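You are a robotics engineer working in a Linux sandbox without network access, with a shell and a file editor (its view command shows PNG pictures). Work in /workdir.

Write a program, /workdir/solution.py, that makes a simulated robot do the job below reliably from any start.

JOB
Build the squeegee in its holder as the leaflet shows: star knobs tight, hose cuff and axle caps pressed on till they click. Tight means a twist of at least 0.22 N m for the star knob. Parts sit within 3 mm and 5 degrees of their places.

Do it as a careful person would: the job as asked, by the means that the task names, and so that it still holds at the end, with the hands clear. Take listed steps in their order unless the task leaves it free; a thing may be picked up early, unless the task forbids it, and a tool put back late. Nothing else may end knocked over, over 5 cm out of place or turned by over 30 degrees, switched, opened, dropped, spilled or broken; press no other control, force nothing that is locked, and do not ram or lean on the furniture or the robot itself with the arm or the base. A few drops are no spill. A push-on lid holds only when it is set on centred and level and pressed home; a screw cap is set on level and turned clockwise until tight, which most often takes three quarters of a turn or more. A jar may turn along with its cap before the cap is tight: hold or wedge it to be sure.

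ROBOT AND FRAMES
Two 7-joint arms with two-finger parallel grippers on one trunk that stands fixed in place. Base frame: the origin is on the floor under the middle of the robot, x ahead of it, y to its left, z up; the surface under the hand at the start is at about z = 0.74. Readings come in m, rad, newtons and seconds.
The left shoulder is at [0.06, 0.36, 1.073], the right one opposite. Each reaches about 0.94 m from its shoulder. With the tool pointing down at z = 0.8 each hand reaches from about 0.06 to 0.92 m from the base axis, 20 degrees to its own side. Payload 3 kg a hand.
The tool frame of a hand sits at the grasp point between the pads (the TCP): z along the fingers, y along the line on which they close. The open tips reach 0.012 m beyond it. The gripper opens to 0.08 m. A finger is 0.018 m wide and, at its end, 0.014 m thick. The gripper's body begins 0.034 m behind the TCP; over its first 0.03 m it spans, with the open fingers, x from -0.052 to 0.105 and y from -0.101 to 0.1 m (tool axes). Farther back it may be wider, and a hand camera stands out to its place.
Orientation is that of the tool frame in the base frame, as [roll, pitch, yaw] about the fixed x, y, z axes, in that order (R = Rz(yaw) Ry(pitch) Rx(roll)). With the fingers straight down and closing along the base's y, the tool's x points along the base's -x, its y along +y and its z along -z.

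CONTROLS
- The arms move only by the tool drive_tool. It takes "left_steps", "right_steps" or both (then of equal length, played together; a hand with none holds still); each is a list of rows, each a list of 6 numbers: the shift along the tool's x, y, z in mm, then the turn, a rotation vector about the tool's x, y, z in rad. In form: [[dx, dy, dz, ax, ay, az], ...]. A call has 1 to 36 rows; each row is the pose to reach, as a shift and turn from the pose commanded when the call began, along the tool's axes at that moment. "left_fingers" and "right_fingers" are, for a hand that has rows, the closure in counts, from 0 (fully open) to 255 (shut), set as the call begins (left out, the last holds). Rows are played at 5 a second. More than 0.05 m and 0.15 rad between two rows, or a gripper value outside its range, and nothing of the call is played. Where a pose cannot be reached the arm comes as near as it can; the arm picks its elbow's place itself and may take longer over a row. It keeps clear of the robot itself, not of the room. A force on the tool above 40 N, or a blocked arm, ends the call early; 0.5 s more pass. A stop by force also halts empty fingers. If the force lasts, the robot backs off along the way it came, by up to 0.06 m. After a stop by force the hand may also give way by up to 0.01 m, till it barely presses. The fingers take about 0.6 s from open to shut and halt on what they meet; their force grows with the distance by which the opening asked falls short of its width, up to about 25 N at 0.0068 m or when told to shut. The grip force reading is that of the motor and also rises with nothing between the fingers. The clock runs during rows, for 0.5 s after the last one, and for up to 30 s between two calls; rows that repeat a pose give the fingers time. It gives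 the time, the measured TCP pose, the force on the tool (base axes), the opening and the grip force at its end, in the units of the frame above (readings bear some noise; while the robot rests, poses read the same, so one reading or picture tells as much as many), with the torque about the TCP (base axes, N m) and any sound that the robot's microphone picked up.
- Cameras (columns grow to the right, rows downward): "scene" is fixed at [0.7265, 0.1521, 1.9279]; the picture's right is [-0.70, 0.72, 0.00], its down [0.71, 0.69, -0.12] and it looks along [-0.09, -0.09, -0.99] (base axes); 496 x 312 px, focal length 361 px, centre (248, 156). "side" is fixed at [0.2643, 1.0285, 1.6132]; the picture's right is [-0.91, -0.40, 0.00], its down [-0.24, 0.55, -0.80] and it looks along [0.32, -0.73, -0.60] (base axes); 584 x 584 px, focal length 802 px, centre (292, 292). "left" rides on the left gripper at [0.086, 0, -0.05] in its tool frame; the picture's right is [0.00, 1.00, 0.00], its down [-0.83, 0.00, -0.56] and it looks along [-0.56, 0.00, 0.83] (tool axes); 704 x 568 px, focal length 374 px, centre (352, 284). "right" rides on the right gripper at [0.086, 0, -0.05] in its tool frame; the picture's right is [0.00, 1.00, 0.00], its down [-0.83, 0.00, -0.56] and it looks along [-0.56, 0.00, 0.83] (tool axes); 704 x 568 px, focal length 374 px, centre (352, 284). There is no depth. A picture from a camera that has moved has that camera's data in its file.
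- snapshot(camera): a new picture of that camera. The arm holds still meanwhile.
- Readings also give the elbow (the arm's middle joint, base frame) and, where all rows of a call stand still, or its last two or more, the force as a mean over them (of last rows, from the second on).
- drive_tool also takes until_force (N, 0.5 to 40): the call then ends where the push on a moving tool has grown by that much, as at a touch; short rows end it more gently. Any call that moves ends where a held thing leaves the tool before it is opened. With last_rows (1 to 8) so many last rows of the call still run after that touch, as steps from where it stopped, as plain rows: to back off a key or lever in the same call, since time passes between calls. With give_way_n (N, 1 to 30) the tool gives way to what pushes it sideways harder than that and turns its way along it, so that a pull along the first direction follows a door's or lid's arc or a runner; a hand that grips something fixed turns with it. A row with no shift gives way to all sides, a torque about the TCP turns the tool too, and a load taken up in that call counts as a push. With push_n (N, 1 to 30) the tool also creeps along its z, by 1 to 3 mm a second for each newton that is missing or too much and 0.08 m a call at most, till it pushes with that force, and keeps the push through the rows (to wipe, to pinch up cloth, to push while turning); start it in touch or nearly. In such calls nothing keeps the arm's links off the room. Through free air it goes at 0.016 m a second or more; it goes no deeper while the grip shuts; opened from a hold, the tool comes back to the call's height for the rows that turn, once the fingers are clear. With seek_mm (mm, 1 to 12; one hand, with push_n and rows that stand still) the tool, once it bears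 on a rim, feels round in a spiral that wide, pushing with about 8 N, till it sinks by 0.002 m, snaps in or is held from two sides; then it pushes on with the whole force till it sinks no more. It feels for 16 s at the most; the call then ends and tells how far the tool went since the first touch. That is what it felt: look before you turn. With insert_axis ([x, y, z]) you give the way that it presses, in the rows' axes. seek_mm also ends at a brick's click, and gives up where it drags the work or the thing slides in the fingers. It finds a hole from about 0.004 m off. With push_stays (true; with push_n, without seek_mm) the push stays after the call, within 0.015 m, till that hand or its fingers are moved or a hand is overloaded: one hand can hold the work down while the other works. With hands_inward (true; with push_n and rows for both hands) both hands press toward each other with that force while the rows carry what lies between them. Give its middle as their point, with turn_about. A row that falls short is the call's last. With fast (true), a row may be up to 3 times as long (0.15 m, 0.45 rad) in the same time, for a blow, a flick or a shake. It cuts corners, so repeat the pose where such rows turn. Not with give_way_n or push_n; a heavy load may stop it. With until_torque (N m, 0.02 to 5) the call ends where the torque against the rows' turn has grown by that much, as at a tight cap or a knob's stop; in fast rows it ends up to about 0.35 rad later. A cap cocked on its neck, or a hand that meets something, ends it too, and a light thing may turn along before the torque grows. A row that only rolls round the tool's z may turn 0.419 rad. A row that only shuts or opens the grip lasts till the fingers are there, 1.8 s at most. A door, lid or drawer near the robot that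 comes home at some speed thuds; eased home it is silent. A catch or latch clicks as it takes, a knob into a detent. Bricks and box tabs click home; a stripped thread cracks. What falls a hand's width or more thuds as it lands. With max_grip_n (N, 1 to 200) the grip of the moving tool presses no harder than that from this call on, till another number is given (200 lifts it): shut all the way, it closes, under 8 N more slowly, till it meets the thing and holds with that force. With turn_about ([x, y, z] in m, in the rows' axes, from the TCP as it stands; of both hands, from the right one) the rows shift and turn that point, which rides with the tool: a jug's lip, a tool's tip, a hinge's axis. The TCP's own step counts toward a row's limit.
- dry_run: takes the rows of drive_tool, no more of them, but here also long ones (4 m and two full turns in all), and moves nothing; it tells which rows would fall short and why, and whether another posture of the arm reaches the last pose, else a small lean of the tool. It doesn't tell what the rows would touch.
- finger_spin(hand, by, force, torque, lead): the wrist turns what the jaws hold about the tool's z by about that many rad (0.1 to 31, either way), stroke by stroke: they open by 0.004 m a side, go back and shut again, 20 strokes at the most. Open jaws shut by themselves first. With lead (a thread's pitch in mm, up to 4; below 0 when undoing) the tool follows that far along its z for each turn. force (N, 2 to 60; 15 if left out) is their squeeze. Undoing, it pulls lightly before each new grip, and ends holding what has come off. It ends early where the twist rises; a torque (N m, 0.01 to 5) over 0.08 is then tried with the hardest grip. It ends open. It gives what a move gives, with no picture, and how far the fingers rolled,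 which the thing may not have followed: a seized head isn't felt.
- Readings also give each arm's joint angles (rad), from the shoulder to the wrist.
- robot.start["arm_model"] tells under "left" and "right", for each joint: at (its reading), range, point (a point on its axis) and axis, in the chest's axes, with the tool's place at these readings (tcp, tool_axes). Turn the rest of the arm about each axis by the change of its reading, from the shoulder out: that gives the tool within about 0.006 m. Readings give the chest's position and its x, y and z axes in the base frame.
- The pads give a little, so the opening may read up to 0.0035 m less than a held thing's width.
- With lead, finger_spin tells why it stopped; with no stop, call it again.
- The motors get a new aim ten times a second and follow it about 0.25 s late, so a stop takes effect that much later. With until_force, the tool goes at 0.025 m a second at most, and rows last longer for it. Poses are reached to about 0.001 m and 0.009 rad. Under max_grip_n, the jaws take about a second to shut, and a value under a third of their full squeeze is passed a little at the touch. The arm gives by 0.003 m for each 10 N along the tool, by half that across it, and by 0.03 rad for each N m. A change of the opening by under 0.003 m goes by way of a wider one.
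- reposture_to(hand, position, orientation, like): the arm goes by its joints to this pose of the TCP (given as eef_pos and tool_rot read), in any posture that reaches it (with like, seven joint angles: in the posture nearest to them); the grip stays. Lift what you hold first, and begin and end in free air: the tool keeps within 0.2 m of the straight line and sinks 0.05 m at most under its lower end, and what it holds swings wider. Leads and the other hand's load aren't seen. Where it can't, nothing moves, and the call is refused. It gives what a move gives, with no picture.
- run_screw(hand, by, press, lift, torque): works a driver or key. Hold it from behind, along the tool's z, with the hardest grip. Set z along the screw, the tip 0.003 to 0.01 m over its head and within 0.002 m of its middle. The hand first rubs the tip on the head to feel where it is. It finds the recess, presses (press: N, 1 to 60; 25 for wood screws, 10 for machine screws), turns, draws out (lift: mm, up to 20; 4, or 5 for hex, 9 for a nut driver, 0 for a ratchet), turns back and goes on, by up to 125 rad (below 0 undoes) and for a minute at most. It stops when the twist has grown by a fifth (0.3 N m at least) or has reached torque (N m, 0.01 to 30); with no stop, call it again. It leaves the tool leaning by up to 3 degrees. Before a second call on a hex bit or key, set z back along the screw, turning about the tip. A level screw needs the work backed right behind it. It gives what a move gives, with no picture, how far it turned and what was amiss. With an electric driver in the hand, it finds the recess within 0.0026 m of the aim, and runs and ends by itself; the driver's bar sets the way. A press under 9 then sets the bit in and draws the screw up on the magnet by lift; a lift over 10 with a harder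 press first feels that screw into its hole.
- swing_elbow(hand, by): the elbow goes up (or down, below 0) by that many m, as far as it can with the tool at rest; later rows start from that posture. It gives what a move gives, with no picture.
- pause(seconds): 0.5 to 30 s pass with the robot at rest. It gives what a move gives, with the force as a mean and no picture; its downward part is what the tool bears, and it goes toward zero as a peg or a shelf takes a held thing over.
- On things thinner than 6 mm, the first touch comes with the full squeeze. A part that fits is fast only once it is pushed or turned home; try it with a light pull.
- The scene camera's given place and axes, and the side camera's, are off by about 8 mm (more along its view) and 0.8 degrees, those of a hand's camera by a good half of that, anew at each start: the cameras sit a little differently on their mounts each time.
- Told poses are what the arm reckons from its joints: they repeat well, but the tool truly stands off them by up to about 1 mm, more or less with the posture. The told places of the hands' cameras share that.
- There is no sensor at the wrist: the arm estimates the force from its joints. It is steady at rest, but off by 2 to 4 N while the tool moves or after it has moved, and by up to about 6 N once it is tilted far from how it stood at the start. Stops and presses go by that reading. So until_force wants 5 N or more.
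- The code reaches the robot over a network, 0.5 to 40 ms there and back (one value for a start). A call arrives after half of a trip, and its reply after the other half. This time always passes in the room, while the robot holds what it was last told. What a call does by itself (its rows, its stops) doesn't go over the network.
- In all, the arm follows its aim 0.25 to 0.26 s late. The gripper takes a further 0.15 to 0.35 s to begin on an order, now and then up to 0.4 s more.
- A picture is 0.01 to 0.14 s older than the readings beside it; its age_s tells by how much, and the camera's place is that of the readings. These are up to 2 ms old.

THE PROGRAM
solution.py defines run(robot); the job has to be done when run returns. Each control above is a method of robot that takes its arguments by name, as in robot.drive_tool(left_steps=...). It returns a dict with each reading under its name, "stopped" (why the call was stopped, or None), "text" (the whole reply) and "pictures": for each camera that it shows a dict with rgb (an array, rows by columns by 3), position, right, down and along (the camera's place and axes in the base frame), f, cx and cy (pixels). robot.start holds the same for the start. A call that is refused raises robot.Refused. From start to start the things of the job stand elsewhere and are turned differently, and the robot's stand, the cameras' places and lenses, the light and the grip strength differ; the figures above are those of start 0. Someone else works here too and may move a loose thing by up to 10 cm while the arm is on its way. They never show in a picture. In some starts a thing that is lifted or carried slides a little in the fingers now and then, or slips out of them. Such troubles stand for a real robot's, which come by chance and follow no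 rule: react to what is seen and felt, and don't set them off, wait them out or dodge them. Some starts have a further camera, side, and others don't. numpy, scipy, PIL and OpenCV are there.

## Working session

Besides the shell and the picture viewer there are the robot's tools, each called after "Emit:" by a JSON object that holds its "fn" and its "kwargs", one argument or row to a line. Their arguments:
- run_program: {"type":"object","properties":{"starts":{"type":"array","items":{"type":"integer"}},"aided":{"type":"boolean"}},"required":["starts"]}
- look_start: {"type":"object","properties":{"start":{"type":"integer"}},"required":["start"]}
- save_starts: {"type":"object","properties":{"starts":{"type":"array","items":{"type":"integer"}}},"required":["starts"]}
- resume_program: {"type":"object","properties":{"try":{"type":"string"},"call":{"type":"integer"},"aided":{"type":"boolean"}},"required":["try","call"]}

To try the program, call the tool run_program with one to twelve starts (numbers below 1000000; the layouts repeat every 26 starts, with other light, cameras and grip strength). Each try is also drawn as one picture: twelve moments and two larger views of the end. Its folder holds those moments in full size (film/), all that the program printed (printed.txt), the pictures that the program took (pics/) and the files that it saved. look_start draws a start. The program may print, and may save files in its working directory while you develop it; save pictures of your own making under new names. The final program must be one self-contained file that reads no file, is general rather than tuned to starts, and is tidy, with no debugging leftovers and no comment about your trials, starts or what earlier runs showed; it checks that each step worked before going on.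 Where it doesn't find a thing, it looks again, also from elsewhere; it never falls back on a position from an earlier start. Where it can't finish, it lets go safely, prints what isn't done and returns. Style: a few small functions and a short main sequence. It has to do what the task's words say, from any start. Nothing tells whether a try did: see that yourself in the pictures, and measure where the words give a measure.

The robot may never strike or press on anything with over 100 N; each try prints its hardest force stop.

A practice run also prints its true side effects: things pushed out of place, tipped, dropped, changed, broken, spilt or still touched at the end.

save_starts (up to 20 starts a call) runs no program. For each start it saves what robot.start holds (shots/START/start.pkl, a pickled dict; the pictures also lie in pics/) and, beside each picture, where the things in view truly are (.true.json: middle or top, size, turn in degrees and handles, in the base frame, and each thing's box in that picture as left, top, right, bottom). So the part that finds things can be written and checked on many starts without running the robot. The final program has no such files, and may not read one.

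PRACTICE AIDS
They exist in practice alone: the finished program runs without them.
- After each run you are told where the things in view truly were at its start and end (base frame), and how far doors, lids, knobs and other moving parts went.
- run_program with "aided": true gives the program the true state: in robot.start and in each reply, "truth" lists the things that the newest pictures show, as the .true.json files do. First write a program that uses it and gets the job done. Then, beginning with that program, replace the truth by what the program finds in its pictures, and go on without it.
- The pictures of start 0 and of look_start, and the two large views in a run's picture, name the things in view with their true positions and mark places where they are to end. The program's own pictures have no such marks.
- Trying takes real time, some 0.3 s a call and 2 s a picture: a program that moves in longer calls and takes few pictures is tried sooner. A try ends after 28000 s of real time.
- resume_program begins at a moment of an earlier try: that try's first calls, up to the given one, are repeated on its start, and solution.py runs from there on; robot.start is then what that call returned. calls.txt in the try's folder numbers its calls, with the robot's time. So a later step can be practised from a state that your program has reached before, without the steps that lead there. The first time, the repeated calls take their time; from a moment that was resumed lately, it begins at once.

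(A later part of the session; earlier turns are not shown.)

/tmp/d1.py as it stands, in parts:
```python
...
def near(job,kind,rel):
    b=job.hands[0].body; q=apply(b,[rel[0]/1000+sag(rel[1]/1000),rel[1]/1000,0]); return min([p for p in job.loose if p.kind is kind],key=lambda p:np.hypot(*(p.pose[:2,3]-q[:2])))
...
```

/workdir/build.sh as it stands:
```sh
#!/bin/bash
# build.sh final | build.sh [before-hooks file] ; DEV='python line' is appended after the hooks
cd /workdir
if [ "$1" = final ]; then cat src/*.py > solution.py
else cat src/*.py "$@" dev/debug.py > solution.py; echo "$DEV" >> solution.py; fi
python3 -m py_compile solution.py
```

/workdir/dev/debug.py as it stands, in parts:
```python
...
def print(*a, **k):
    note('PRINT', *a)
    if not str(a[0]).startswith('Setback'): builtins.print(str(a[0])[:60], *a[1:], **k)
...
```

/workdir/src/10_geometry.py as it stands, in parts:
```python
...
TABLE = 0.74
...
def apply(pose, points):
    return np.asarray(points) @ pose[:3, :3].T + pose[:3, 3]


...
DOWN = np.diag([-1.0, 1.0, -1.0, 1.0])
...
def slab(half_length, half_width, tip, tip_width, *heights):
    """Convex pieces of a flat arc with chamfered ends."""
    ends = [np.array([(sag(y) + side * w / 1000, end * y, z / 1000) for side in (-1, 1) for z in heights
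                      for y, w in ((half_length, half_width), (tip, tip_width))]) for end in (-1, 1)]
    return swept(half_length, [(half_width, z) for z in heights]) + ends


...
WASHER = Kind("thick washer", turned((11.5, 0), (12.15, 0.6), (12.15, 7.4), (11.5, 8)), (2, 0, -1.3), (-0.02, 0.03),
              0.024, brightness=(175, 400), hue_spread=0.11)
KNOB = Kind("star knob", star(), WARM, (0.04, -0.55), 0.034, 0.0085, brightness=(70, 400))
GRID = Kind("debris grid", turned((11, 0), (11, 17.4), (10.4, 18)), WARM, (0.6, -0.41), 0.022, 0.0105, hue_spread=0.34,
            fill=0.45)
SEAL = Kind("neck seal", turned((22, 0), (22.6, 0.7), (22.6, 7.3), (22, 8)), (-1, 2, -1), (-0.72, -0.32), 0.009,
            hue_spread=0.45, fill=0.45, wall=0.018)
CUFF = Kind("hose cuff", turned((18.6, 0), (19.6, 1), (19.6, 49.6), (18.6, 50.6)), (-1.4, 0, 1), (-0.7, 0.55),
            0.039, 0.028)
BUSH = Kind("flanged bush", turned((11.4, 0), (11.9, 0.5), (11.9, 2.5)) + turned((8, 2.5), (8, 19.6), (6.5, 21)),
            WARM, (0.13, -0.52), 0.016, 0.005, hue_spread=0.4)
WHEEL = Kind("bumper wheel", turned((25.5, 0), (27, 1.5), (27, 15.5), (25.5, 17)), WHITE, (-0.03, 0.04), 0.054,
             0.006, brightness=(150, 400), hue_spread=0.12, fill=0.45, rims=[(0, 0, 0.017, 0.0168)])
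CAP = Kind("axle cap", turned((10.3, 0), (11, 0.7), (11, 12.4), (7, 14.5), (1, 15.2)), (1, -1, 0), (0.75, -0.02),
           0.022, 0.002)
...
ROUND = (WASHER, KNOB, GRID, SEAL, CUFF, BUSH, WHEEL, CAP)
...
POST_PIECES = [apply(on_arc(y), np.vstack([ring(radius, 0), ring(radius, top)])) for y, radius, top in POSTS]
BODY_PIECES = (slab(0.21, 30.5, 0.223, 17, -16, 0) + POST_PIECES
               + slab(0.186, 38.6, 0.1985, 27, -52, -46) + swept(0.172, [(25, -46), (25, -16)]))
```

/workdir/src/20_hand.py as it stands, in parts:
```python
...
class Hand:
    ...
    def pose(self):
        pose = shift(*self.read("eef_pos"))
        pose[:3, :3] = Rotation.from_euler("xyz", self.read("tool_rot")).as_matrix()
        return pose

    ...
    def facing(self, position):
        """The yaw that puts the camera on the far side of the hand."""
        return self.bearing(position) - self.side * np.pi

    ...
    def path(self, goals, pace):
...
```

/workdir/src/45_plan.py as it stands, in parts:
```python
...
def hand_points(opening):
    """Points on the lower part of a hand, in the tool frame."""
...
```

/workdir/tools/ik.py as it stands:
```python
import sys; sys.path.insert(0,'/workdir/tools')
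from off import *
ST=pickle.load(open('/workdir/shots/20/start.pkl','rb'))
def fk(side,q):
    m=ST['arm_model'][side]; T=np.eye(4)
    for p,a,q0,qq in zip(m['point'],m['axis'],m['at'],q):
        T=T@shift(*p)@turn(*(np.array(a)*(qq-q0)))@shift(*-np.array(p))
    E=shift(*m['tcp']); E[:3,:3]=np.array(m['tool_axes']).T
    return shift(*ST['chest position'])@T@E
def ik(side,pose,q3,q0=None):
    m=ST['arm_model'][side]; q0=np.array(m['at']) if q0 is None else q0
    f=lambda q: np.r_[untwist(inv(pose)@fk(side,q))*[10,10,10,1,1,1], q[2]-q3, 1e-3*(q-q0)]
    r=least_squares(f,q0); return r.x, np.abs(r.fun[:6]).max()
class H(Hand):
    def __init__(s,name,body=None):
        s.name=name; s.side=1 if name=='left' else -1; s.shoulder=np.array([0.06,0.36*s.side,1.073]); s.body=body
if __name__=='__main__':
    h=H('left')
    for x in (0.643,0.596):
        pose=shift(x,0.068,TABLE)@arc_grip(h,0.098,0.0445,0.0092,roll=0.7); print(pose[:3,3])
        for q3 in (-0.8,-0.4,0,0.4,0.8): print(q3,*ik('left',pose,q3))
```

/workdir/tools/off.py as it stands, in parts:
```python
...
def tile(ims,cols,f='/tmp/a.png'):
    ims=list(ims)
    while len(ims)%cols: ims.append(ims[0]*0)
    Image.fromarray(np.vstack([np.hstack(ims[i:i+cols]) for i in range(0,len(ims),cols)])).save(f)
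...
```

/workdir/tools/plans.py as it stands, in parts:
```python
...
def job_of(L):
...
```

```bash
cd /workdir && cat tools/surv.py | head -40; cat tools/off.py; ./build.sh final; (python3 tools/plans.py 0 1 2 3 4 5 6 7 8 9 10 11 12 > /tmp/p1.txt & python3 tools/plans.py 13 14 15 16 17 18 19 20 21 22 23 24 25 > /tmp/p2.txt; wait); cat /tmp/p1.txt /tmp/p2.txt
```

```text
"""replays the survey's scans of runs offline and compares with the truth"""
import sys; sys.path.insert(0,'/workdir/tools')
from ik import *
def truth(layout):
    things={}
    for f in glob.glob(f'/workdir/shots/{layout}/pics/*.true.json'):
        for x in json.load(open(f))['things']: things[(x['name'],*np.round(x['centre'][:2],3))]=x
    return list(things.values())
def replay(d):
    log=load(d); job=Job.__new__(Job); job.loose=[]; job.built=[]; job.leaflet=[]; job.tried=[]; job.hands=[H('left'),H('right')]; views=[]
    for e in log:
        if e['tag']!='look_at_bench': continue
        h=job.hands[e['cam']=='right']; h.body=e['body']; v=view_of(e); v.hide(BODY_PIECES,h.body); job.notice(v,ROUND); views.append(v)
        job.leaflet+=leaflet_pieces(v,h.body)
        if len(views)==(4 if int(os.path.basename(d)[:3])<=20 else 6): break
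    return job,views
COUNT={WASHER:4,KNOB:4,GRID:1,SEAL:1,CUFF:1,BUSH:2,WHEEL:2,CAP:2}
if __name__=='__main__':
    for d in sys.argv[1:]:
        layout=int(d.split('start')[1])%26; job,views=replay(os.path.abspath(d)); out=[]; errs=[]
        for t in truth(layout):
            k=KINDS[t['name']]
            if k in ARCS: continue
            e=min([np.hypot(*(p.pose[:2,3]-t['centre'][:2])) for p in job.loose if p.kind is k],default=1)
            if e>0.006:
                sc=[round(float(measure(v,k,shift(*t['centre'][:2],TABLE)).score),2) for v in views]
                out.append((k.name.split()[-1],t['centre'][:2],sc))
            else: errs.append(e)
        cnt={k.name.split()[-1]:sum(p.kind is k for p in job.loose)-n for k,n in COUNT.items()}
        print(layout,len(job.loose),{k:v for k,v in cnt.items() if v},out,'err %.1f'%(max(errs)*1000),'min',sorted((round(float(p.score),2),p.kind.name.split()[-1]) for p in job.loose)[:2])
        pickle.dump(([h.body for h in job.hands],[(p.kind.name,p.pose,p.score) for p in job.loose],job.leaflet),open(f'/workdir/dev/layout_{layout}.pkl','wb'))
"""offline access to the program's code and to the views of a run"""
import glob,pickle,sys,os,json
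from PIL import Image
exec(''.join(open(f).read() for f in sorted(glob.glob('/workdir/src/*.py'))))
np.set_printoptions(precision=4,suppress=True,linewidth=200)
KINDS={k.name:k for k in (PLAIN,NOTCHED,COVER)+ROUND}
def mm(p): return np.round(untwist(p)*1000,1).tolist()
class Fake: pass
def rundir(r):
    r=str(r)
    return r if os.path.isdir(r) and '/' in r else sorted(glob.glob(f'/workdir/runs/{int(r):03d}_*'))[0]
def load(r):
    d=rundir(r); log=pickle.load(open(d+'/log.pkl','rb'))
    files=[f for f in sorted(glob.glob(d+'/pics/*.png'),key=lambda f:int(os.path.basename(f).split('_')[0])) if not os.path.basename(f).startswith('000') and f.endswith(('left.png','right.png'))]
    files=files[len(files)-len(log):]
    for e,f in zip(log,files): e['file']=f
    return log
def view_of(e,mount=None):
    h=Fake(); h.mount=e['mount'] if mount is None else mount; h.pose=e['tcp']; h.width=e['width']; h.gain=e['gain']
    return View(dict(e,rgb=np.array(Image.open(e['file']).convert('RGB'))),h)
def draw(v,fits,zoom=1.0,crop=None):
    im=np.clip(v.rgb,0,255).astype(np.uint8)
    M=np.array([[zoom,0,0],[0,zoom,0]],float); size=(int(704*zoom),int(568*zoom))
    if crop is not None: M[:,2]=crop[2]/2-zoom*np.array(crop[:2]); size=(crop[2],crop[2])
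    im=cv2.warpAffine(im,M,size,flags=cv2.INTER_CUBIC) if zoom>=1 or crop is not None else cv2.resize(im,size,interpolation=cv2.INTER_AREA)
    for name,pose in fits:
        k=KINDS.get(name); p,n=(outline if k else slot_edges)(v,k,pose); uv=v.project(apply(pose,p)); uv=uv[v.shows(uv)]
        for q in np.round(uv@M[:,:2].T+M[:,2]).astype(int):
            if 0<=q[0]<size[0]-1 and 0<=q[1]<size[1]-1: im[q[1]:q[1]+1+(zoom>=.7),q[0]:q[0]+1+(zoom>=.7)]=(255,0,255) if k else (0,255,0)
    return im
def tile(ims,cols,f='/tmp/a.png'):
    ims=list(ims)
    while len(ims)%cols: ims.append(ims[0]*0)
    Image.fromarray(np.vstack([np.hstack(ims[i:i+cols]) for i in range(0,len(ims),cols)])).save(f)
if __name__=='__main__':
    log=load(sys.argv[1]); cols=int(sys.argv[2]); zoom=float(sys.argv[3]); idx=[]
    for a in sys.argv[4:]: idx+=list(range(*map(int,a.split(':')))) if ':' in a else [int(a)]
    ims=[]
    for i in idx or range(len(log)):
        if i>=len(log): break
        e=log[i]; v=view_of(e); last={}
        for n,_,p,s in e['fits']: last[n]=p
        crop=None
        if zoom>1.5:
            ps=[(n,p) for n,p in last.items() if n!='body']
            crop=(*(v.project(apply(ps[-1][1],[0,0,KINDS[ps[-1][0]].height/2])) if ps else (352,400)),int(os.environ.get('SZ',360)))
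        im=draw(v,last.items(),zoom,crop); cv2.putText(im,f"{i} {e['tag']}",(4,16),0,0.5,(255,0,255),2); ims.append(im)
    tile(ims,cols)
0 2s seal[-183, 481] HO 0.1 l0.1 o16 s0 then inf
1 2s seal[-165, 325] HO 0.1 l0.1 o16 s0 then inf
2 3s washer[-39, -224] HO inf then 0.1 | seal[-134, 467] HO 0.1 l0.1 o16 s0 then inf | wheel[6, 245] 2.4 l0.4 o8 s0.04 put0.2
3 2s seal[-51, 394] HO 0.1 l0.1 o16 s0 then inf | bush[56, -250] HO inf then 0.2 | cap[25, 209] HO inf then 0.1
4 2s seal[-18, 426] HO 0.1 l0.1 o16 s0 then inf
5 2s seal[-173, 319] HO 0.1 l0.1 o16 s0 then inf
6 2s washer[29, -252] HO inf then 0.1 | seal[-202, 460] HO 0.1 l0.1 o16 s0 then inf
7 3s knob[37, -254] HO inf then 0.1 | grid[-20, -219] 4.1 l0.9 o8 s0.04 put0.0 | seal[-23, 269] HO 0.6 l0.4 o16 s0 then inf
8 2s washer[-11, 212] HO inf then 0.2 | seal[76, 190] HO inf then inf | cap[59, -176] HO inf then 0.1
9 2s seal[-78, 412] HO 0.1 l0.1 o16 s0 then inf
10 2s seal[-128, 415] HO 0.1 l0.1 o16 s0 then inf
11 3s washer[-5, 212] HO inf then 0.1 | washer[-35, -232] 1.6 l0.6 o14 s0.04 put0.0 | seal[-116, 410] HO 0.1 l0.1 o16 s0 then inf
12 2s seal[-76, 400] HO 0.1 l0.1 o16 s0 then inf
13 2s seal[-22, 361] HO 0.1 l0.1 o16 s0 then inf
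14 3s washer[16, 265] HO inf then 0.1 | seal[-44, 518] HO 0.1 l0.1 o16 s0 then inf | cap[-2, -210] HO inf then 0.1
15 2s seal[-81, 437] HO 0.1 l0.1 o16 s0 then inf | wheel[59, -256] 1.5 l0.5 o16 s0 put0.2
16 2s seal[-92, 399] HO 0.1 l0.1 o16 s0 then inf | cap[41, 245] HO inf then 0.1
17 2s seal[-158, 389] HO 0.1 l0.1 o16 s0 then inf | wheel[70, 137] HO inf then 0.2
18 2s seal[-124, 262] HO 0.1 l0.1 o16 s0 then inf | wheel[-12, 250] 1.6 l0.4 o16 s0 put0.2 | cap[32, -242] HO inf then 0.1
19 2s seal[-148, 386] HO 0.1 l0.1 o16 s0 then inf
20 2s seal[-99, 306] HO 0.1 l0.1 o16 s0 then inf
21 1s seal[-61, 410] HO 0.1 l0.1 o16 s0 then inf
22 2s washer[-6, 221] 1.9 l0.7 o14 s0.04 put0.0 | seal[-132, 351] HO 0.1 l0.1 o16 s0 then inf
23 2s knob[-13, 233] 1.7 l0.3 o14 s0.04 put0.1 | seal[-87, 330] HO 0.1 l0.1 o16 s0 then inf
24 2s knob[-36, -438] 1.9 l0.8 o16 s0 put1.0 | seal[-132, 279] HO 0.1 l0.1 o16 s0 then inf | ho
25 2s washer[-36, -221] 1.5 l0.5 o14 s0.04 put0.0 | knob[50, -86] HO inf then 0.1 | seal[59, 335] HO 0.1 l0.1 o16 s0 then inf
```

```bash
cd /workdir && cp /tmp/d1.py tools/d1.py && cat > tools/map.py <<'E'
"""plan views round hard parts: map.py L:kind:x:y ..."""
import sys; sys.path.insert(0,'/workdir/tools')
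from d1 import *
COL={WASHER:(200,200,200),KNOB:(230,200,40),GRID:(240,120,0),SEAL:(0,170,80),CUFF:(30,90,220),BUSH:(120,100,40),WHEEL:(255,255,255),CAP:(220,30,30)}
ims=[]
for a in sys.argv[1:]:
    L,kn,x,y=a.split(':'); job=job_of(int(L)); kind=[k for k in ROUND if kn in k.name][0]; p=near(job,kind,(int(x),int(y))); c=p.pose[:2,3]; S=1400; N=330
    im=np.full((N,N,3),(135,163,188),np.uint8)
    px=lambda P:np.round(np.c_[N/2-(P[:,1]-c[1])*S,N/2-(P[:,0]-c[0])*S]).astype(np.int32)
    for pc in job.leaflet: cv2.fillConvexPoly(im,cv2.convexHull(px(pc)),(255,220,255))
    b=job.hands[0].body
    for pc in slab(0.186, 38.6, 0.1985, 27, -52, -46): cv2.fillConvexPoly(im,cv2.convexHull(px(apply(b,pc))),(60,60,60))
    for q in job.loose:
        cv2.circle(im,tuple(px(q.pose[None,:3,3])[0].tolist()),int(q.kind.radius*S),COL[q.kind],-1)
    m=np.zeros((N,N),np.uint8)
    for pc in slab(0.21, 30.5, 0.223, 17, -16, 0): cv2.fillConvexPoly(m,cv2.convexHull(px(apply(b,pc))),1)
    cv2.drawContours(im,cv2.findContours(m,0,1)[0],-1,(0,0,0),1)
    for pc in POST_PIECES: cv2.fillConvexPoly(im,cv2.convexHull(px(apply(b,pc))),(0,0,0))
    ds=[]
    for h in job.hands:
        d=h.shoulder[:2]-c; ds.append(np.hypot(*d))
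        if ds[-1]<.9: cv2.line(im,(N//2,N//2),tuple(px((c+d/ds[-1]*.06)[None])[0].tolist()),(255,0,255),1)
    cv2.putText(im,f"L{L} {kn} d={min(ds):.3f}",(4,16),0,0.5,(0,0,0),2); im[-1]=0; im[:,-1]=0; ims.append(im)
tile(ims,4)
E
python3 tools/map.py 2:washer:-39:-224 3:bush:56:-250 3:cap:25:209 6:washer:29:-252 7:knob:37:-254 7:grid:-20:-219 8:washer:-11:212 8:seal:76:190 8:cap:59:-176 11:washer:-5:212 14:washer:16:265 14:cap:-2:-210 16:cap:41:245 17:wheel:70:137 18:cap:32:-242 25:knob:50:-86
```

```text
(no output)
```

View /tmp/a.png

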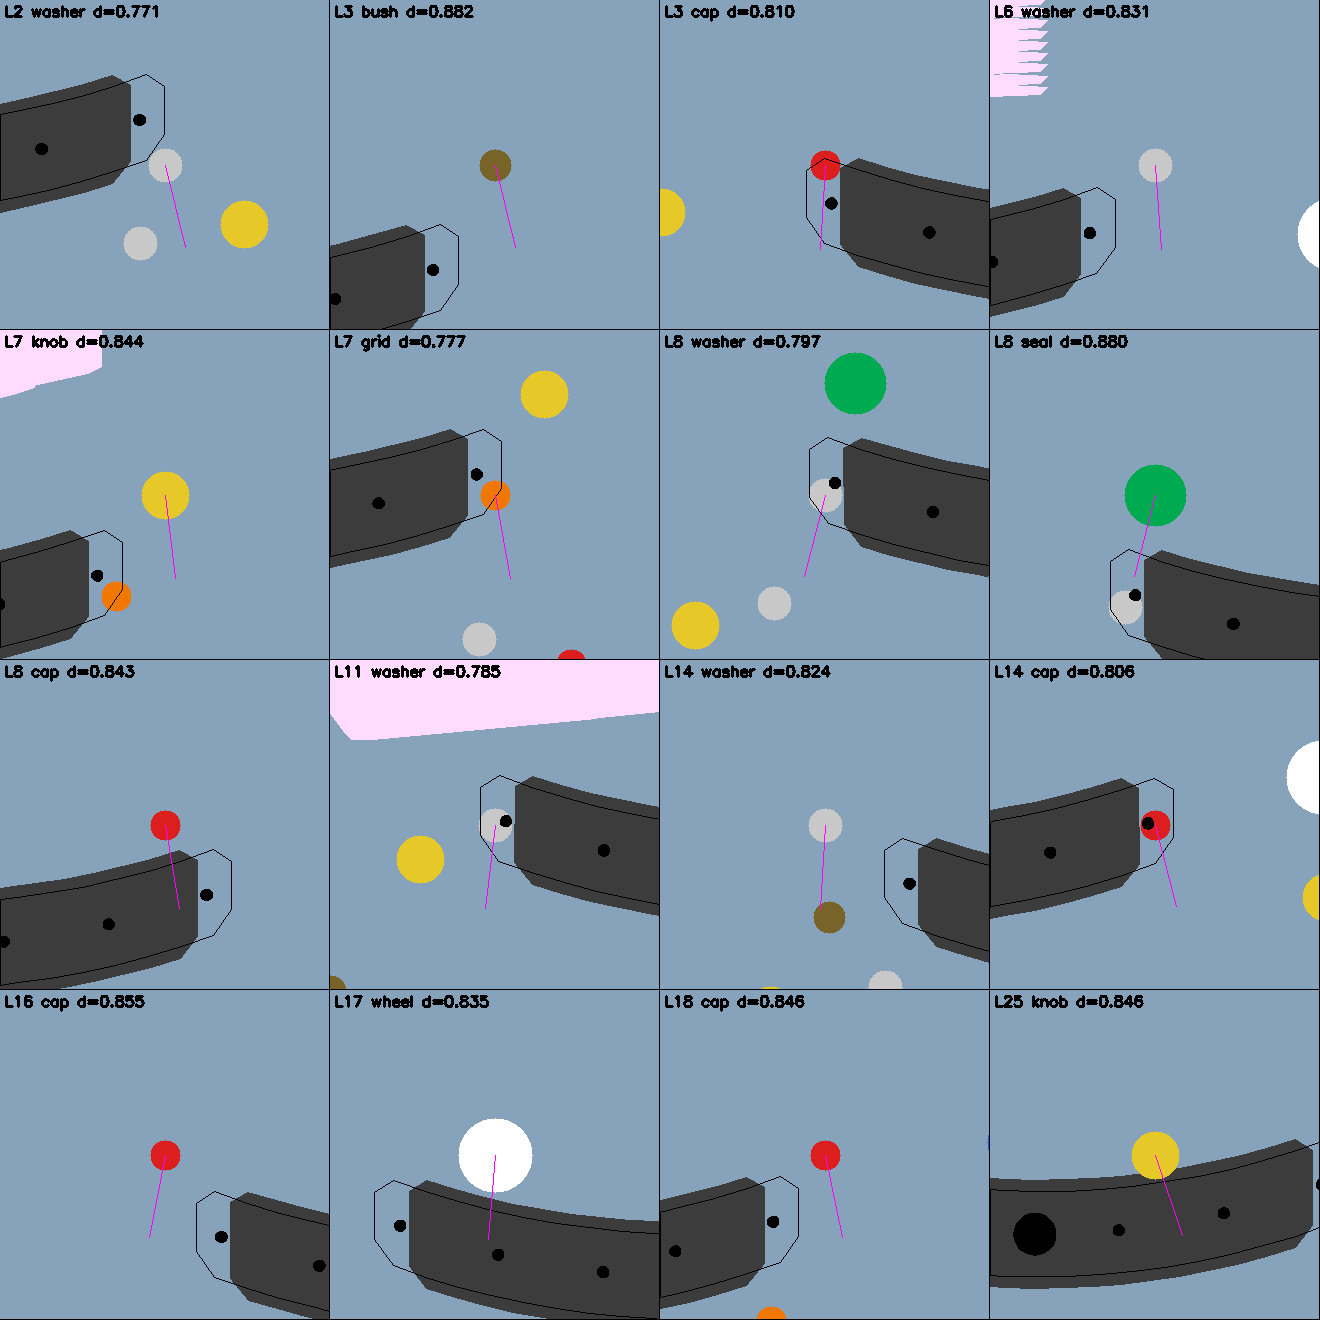

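```bash
cd /workdir && cat > tools/explore.py <<'E'
"""random search of grips for hard parts with a voxel distance field"""
import sys; sys.path.insert(0,'/workdir/tools')
from d1 import *
from scipy.ndimage import distance_transform_edt as edt
RES=0.001
def field(job,part,others):
    c=part.pose[:2,3]; lo=np.r_[c-0.14,TABLE]; N=(280,280,130); occ=np.zeros(N,bool); b=job.hands[0].body
    pcs=[apply(b,p) for p in BODY_PIECES]+([apply(q.pose,p) for q in job.loose if q is not part for p in q.kind.pieces] if others else [])
    for pc in pcs:
        m=np.zeros(N[:2],np.uint8); cv2.fillConvexPoly(m,cv2.convexHull(np.round((pc[:,1::-1]-lo[1::-1])/RES).astype(np.int32)),1)
        z0,z1=(int(round((f(pc[:,2])-TABLE)/RES)) for f in (min,max)); occ[:,:,max(z0,0):z1+1]|=m[:,:,None]>0
    return lo,edt(~occ).astype(np.float32)
def reach(h,R,p,lim):
    z=R[:,:,2]; span=h.shoulder-(p-0.207*z); along=(span*z).sum(1); across=np.linalg.norm(span-along[:,None]*z,axis=1)-0.088
    return np.hypot(along,across)
TOP={WASHER:.0078,KNOB:.0245,GRID:.0175,SEAL:.0078,BUSH:.0195,WHEEL:.016,CAP:.0124,CUFF:.05}
def search(job,part,F,cls,n=60000,lim=.716,depth=.0035,seed=0):
    rng=np.random.default_rng(seed); lo,D=F; k=part.kind; h=min(job.hands,key=lambda h:np.hypot(*(h.shoulder[:2]-part.pose[:2,3])))
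    w=k.grip_width; face=h.facing(part.pose[:3,3]); best=(-9,None)
    lows=np.array([-np.pi,-.54 if 'n' in cls else 0,-.5*('r' in cls),-.009+.001,0.004,-1.*('o' in cls),0]); highs=np.array([np.pi,.95,.5*('r' in cls),.009-.001,.011,1.*('o' in cls),1.*('o' in cls)])
    X=rng.uniform(lows,highs,(n,7))
    for it in range(5):
        R=(Rotation.from_euler('xyz',np.c_[X[:,2],X[:,1],X[:,0]+face]).as_matrix())@DOWN[:3,:3]
        op=w+.005+X[:,6]*(.08-w-.005); off=X[:,5]*(op-w-.005)/2
        c=part.pose[:3,3]+[0,0,TOP[k]-depth]; tip=X[:,4]-abs(np.sin(X[:,2]))*(w/2)
        p=c-np.einsum('nij,nj->ni',R,np.c_[X[:,3],off,tip])
        wall=k.wall*np.sign(X[:,5]+rng.normal(size=len(X))*1e-9*('o' not in cls))
        p=p+R[:,:,1]*wall[:,None]*[1,1,0]
        L=reach(h,R,p,lim); rel=(h.side*(X[:,0]-h.side*np.pi)+3.52)%(2*np.pi)-3.52
        ok=(L<lim)&(rel<1.9); sc=np.full(len(X),-50.)
        for i in np.where(ok)[0]:
            P=hand_points(round(float(op[i]),3))@R[i].T+p[i]; zmin=P[:,2].min()-TABLE
            if zmin<0.0015: sc[i]=-20+zmin*1000; continue
            I=np.round((P-lo)/RES).astype(int); m=(I>=0).all(1)&(I<D.shape).all(1); d=D[tuple(I[m].T)]
            sc[i]=min(d.min(),8) if d.min()>0 else -(d==0).sum()*.02
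        o=np.argsort(-sc)[:30]
        if sc[o[0]]>best[0]: i=o[0]; best=(sc[i],dict(yaw=X[i,0],lean=X[i,1],roll=X[i,2],qx=X[i,3]*1e3,qz=X[i,4]*1e3,op=op[i]*1e3,off=off[i]*1e3,L=L[i]))
        X=np.clip(np.repeat(X[o],100,0)+rng.normal(size=(3000,7))*(highs-lows)*np.array([.2,1,1,1,1,1,1])*.12*.6**it,lows,highs)
    return best
CASES='2:washer:-39:-224 3:bush:56:-250 3:cap:25:209 6:washer:29:-252 7:knob:37:-254 7:grid:-20:-219 8:washer:-11:212 8:seal:76:190 8:cap:59:-176 11:washer:-5:212 14:washer:16:265 14:cap:-2:-210 16:cap:41:245 17:wheel:70:137 18:cap:32:-242 25:knob:50:-86'.split()
if __name__=='__main__':
  for a in CASES[int(sys.argv[1])::2]:
    L,kn,x,y=a.split(':'); job=job_of(int(L)); kind=[k for k in ROUND if kn in k.name][0]; p=near(job,kind,(int(x),int(y))); F=field(job,p,False); out=[]
    for cls in ('','n','nr','no','nro'):
        s,d=search(job,p,F,cls,n=25000); out.append(f"{cls}:{s:.1f}")
        if d and (s>=3 or cls=='nro'): out.append(' '.join(f'{k}={v:.2f}' if k in('yaw','lean','roll') else f'{k}={v:.3f}' if k=='L' else f'{k}={v:.0f}' for k,v in d.items())); break
    print(a,*out,flush=True)
E
(python3 tools/explore.py 0 > /tmp/p1.txt 2>&1 & python3 tools/explore.py 1 > /tmp/p2.txt 2>&1; wait); cat /tmp/p1.txt /tmp/p2.txt | sort -n
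```

```text
2:washer:-39:-224 :8.0 yaw=1.27 lean=0.91 roll=0.00 qx=-7 qz=10 op=29 off=0 L=0.678
3:bush:56:-250 :3.2 yaw=-0.33 lean=0.65 roll=0.00 qx=-8 qz=11 op=21 off=0 L=0.716
3:cap:25:209 :-0.1 n:-0.1 nr:-0.1 no:8.0 yaw=-1.44 lean=0.93 roll=0.00 qx=-3 qz=10 op=80 off=-26 L=0.715
6:washer:29:-252 :3.0 yaw=-0.26 lean=0.24 roll=0.00 qx=-8 qz=10 op=29 off=0 L=0.716
7:grid:-20:-219 :8.0 yaw=1.36 lean=0.76 roll=0.00 qx=7 qz=11 op=27 off=0 L=0.691
7:knob:37:-254 :8.0 yaw=-0.24 lean=0.26 roll=0.00 qx=-1 qz=11 op=39 off=-0 L=0.716
8:cap:59:-176 :-1.0 n:-0.1 nr:-0.2 no:-0.1 nro:-0.2 yaw=-3.02 lean=-0.33 roll=0.08 qx=8 qz=11 op=69 off=4 L=0.715
8:seal:76:190 :-0.5 n:-0.5 nr:-0.5 no:-0.5 nro:-0.5 yaw=0.27 lean=0.61 roll=0.01 qx=-8 qz=10 op=37 off=-6 L=0.716
8:washer:-11:212 :4.1 yaw=-1.24 lean=0.92 roll=0.00 qx=-7 qz=11 op=29 off=0 L=0.699
11:washer:-5:212 :5.0 yaw=-1.25 lean=0.92 roll=0.00 qx=-7 qz=11 op=29 off=0 L=0.688
14:cap:-2:-210 :4.5 yaw=1.26 lean=0.91 roll=0.00 qx=-0 qz=11 op=27 off=0 L=0.708
14:washer:16:265 :7.5 yaw=0.42 lean=0.21 roll=0.00 qx=-8 qz=11 op=29 off=0 L=0.715
16:cap:41:245 :1.4 n:3.6 yaw=-2.50 lean=-0.49 roll=0.00 qx=8 qz=10 op=27 off=0 L=0.716
17:wheel:70:137 :4.0 yaw=-0.05 lean=0.22 roll=0.00 qx=-3 qz=11 op=59 off=-0 L=0.716
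18:cap:32:-242 :-0.2 n:6.3 yaw=-2.20 lean=-0.54 roll=0.00 qx=-4 qz=11 op=27 off=0 L=0.716
25:knob:50:-86 :-0.2 n:-0.2 nr:-0.1 no:-0.1 nro:1.4 yaw=3.04 lean=-0.30 roll=0.05 qx=7 qz=11 op=80 off=20 L=0.715
```

```bash
cd /workdir && ls runs/021_start1/ runs/021_start1/film | head -40; python3 - <<'E'
from PIL import Image
im=Image.open('/workdir/start0/pics/000_side.png'); print(im.size)
E
```

```text
runs/021_start1/:
calls.txt
film
film.png
layout.pkl
log.pkl
pics
printed.txt
solution.py
state_114.pkl
state_130.pkl
state_147.pkl
state_165.pkl
state_182.pkl
state_261.pkl
state_277.pkl
state_294.pkl
state_311.pkl
state_33.pkl
state_368.pkl
state_441.pkl
state_460.pkl
state_49.pkl
state_64.pkl
state_97.pkl
trace.txt

runs/021_start1/film:
00_0s.png
01_24s.png
02_71s.png
03_104s.png
04_155s.png
05_201s.png
06_282s.png
07_359s.png
08_503s.png
09_622s.png
10_812s.png
11_896s.png
(584, 584)
```

View /workdir/start0/pics/000_side.png

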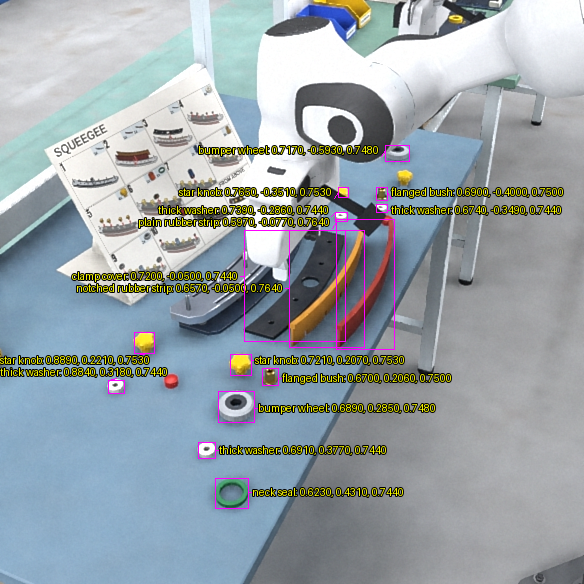

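```bash
cd /workdir && cat > /tmp/e2.py <<'E'
import sys; sys.path.insert(0,'/workdir/tools')
import explore; from explore import *
@cache
def hp(opening):
    a = opening * 500
    slabs = [(-9, 9, a, a + 13.5, z) for z in (12, 8, 4, 0, -3, -6)]
    slabs += [(-10, 10, a + 8, a + min(8.5 - 0.84 * z, 27), z) for z in (-10, -14, -18, -22, -26, -30)]
    slabs += [(-x, x, 0, 101, z) for x, z in ((16, -34), (17.5, -39), (19, -44), (20.5, -50), (21, -58), (21.5, -66),(22,-74),(22,-82))]
    slabs += [(-x, x, 0, 40, z) for x, z in ((23, -58), (26, -66),(29,-74),(32,-82))]
    slabs += [(-52, -30, 0, 16, z) for z in (-44,-54,-64)]+[(72, 105, 0, 20, -47),(30,72,0,8,-60)]
    return np.array([(x, side * y, z) for x0, x1, y0, y1, z in slabs for side in (-1, 1)
                     for x in np.linspace(x0, x1, 6) for y in np.linspace(y0, y1, int((y1 - y0) / 4) + 2)]) / 1000
explore.hand_points=hp
for a in ['25:knob:50:-86','8:cap:59:-176','3:cap:25:209','8:seal:76:190','16:cap:41:245','18:cap:32:-242'][int(sys.argv[1])::2]:
    L,kn,x,y=a.split(':'); job=job_of(int(L)); kind=[k for k in ROUND if kn in k.name][0]; p=near(job,kind,(int(x),int(y))); F=field(job,p,False)
    for cls in ('','n','no','nro'):
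      for lim in (.716,.7185):
        s,d=search(job,p,F,cls,n=30000,lim=lim)
        print(a,f"{cls}:{s:.1f}",' '.join(f'{k}={v:.2f}' if k in('yaw','lean','roll') else f'{k}={v:.3f}' if k=='L' else f'{k}={v:.0f}' for k,v in d.items()) if s>0 else '')
        if s>3: break
      if s>3: break
E
(python3 /tmp/e2.py 0 > /tmp/p1.txt 2>&1 & python3 /tmp/e2.py 1 > /tmp/p2.txt 2>&1; wait); cat /tmp/p1.txt /tmp/p2.txt
```

```text
25:knob:50:-86 :-0.0 
25:knob:50:-86 :1.0 yaw=-0.33 lean=0.32 roll=0.00 qx=-8 qz=8 op=39 off=-0 L=0.717
25:knob:50:-86 n:1.0 yaw=-0.32 lean=0.33 roll=0.00 qx=-8 qz=8 op=39 off=-0 L=0.716
25:knob:50:-86 n:1.0 yaw=-0.32 lean=0.32 roll=0.00 qx=-8 qz=9 op=39 off=-0 L=0.717
25:knob:50:-86 no:-0.0 
25:knob:50:-86 no:1.4 yaw=3.06 lean=-0.29 roll=0.00 qx=8 qz=11 op=80 off=20 L=0.718
25:knob:50:-86 nro:2.2 yaw=3.04 lean=-0.30 roll=0.04 qx=7 qz=11 op=79 off=20 L=0.715
25:knob:50:-86 nro:3.6 yaw=3.00 lean=-0.28 roll=0.04 qx=8 qz=11 op=80 off=20 L=0.718
3:cap:25:209 :-0.1 
3:cap:25:209 :-0.1 
3:cap:25:209 n:-0.1 
3:cap:25:209 n:-0.1 
3:cap:25:209 no:8.0 yaw=-1.43 lean=0.95 roll=0.00 qx=-5 qz=11 op=80 off=-26 L=0.715
16:cap:41:245 :1.0 yaw=0.26 lean=0.40 roll=0.00 qx=-8 qz=10 op=27 off=0 L=0.715
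16:cap:41:245 :1.4 yaw=0.26 lean=0.38 roll=0.00 qx=-8 qz=10 op=27 off=0 L=0.718
16:cap:41:245 n:1.4 yaw=-2.84 lean=-0.40 roll=0.00 qx=8 qz=11 op=27 off=0 L=0.716
16:cap:41:245 n:2.2 yaw=-2.86 lean=-0.38 roll=0.00 qx=8 qz=10 op=27 off=0 L=0.718
16:cap:41:245 no:8.0 yaw=0.54 lean=0.34 roll=0.00 qx=-8 qz=11 op=78 off=25 L=0.716
8:cap:59:-176 :-1.0 
8:cap:59:-176 :-1.0 
8:cap:59:-176 n:-0.4 
8:cap:59:-176 n:-0.3 
8:cap:59:-176 no:-0.2 
8:cap:59:-176 no:-0.1 
8:cap:59:-176 nro:-0.1 
8:cap:59:-176 nro:-0.1 
8:seal:76:190 :-1.9 
8:seal:76:190 :-1.5 
8:seal:76:190 n:-1.9 
8:seal:76:190 n:-1.5 
8:seal:76:190 no:-2.0 
8:seal:76:190 no:-1.5 
8:seal:76:190 nro:-2.1 
8:seal:76:190 nro:-1.5 
18:cap:32:-242 :-0.2 
18:cap:32:-242 :-0.1 
18:cap:32:-242 n:6.3 yaw=-2.20 lean=-0.54 roll=0.00 qx=-4 qz=11 op=27 off=0 L=0.716
```

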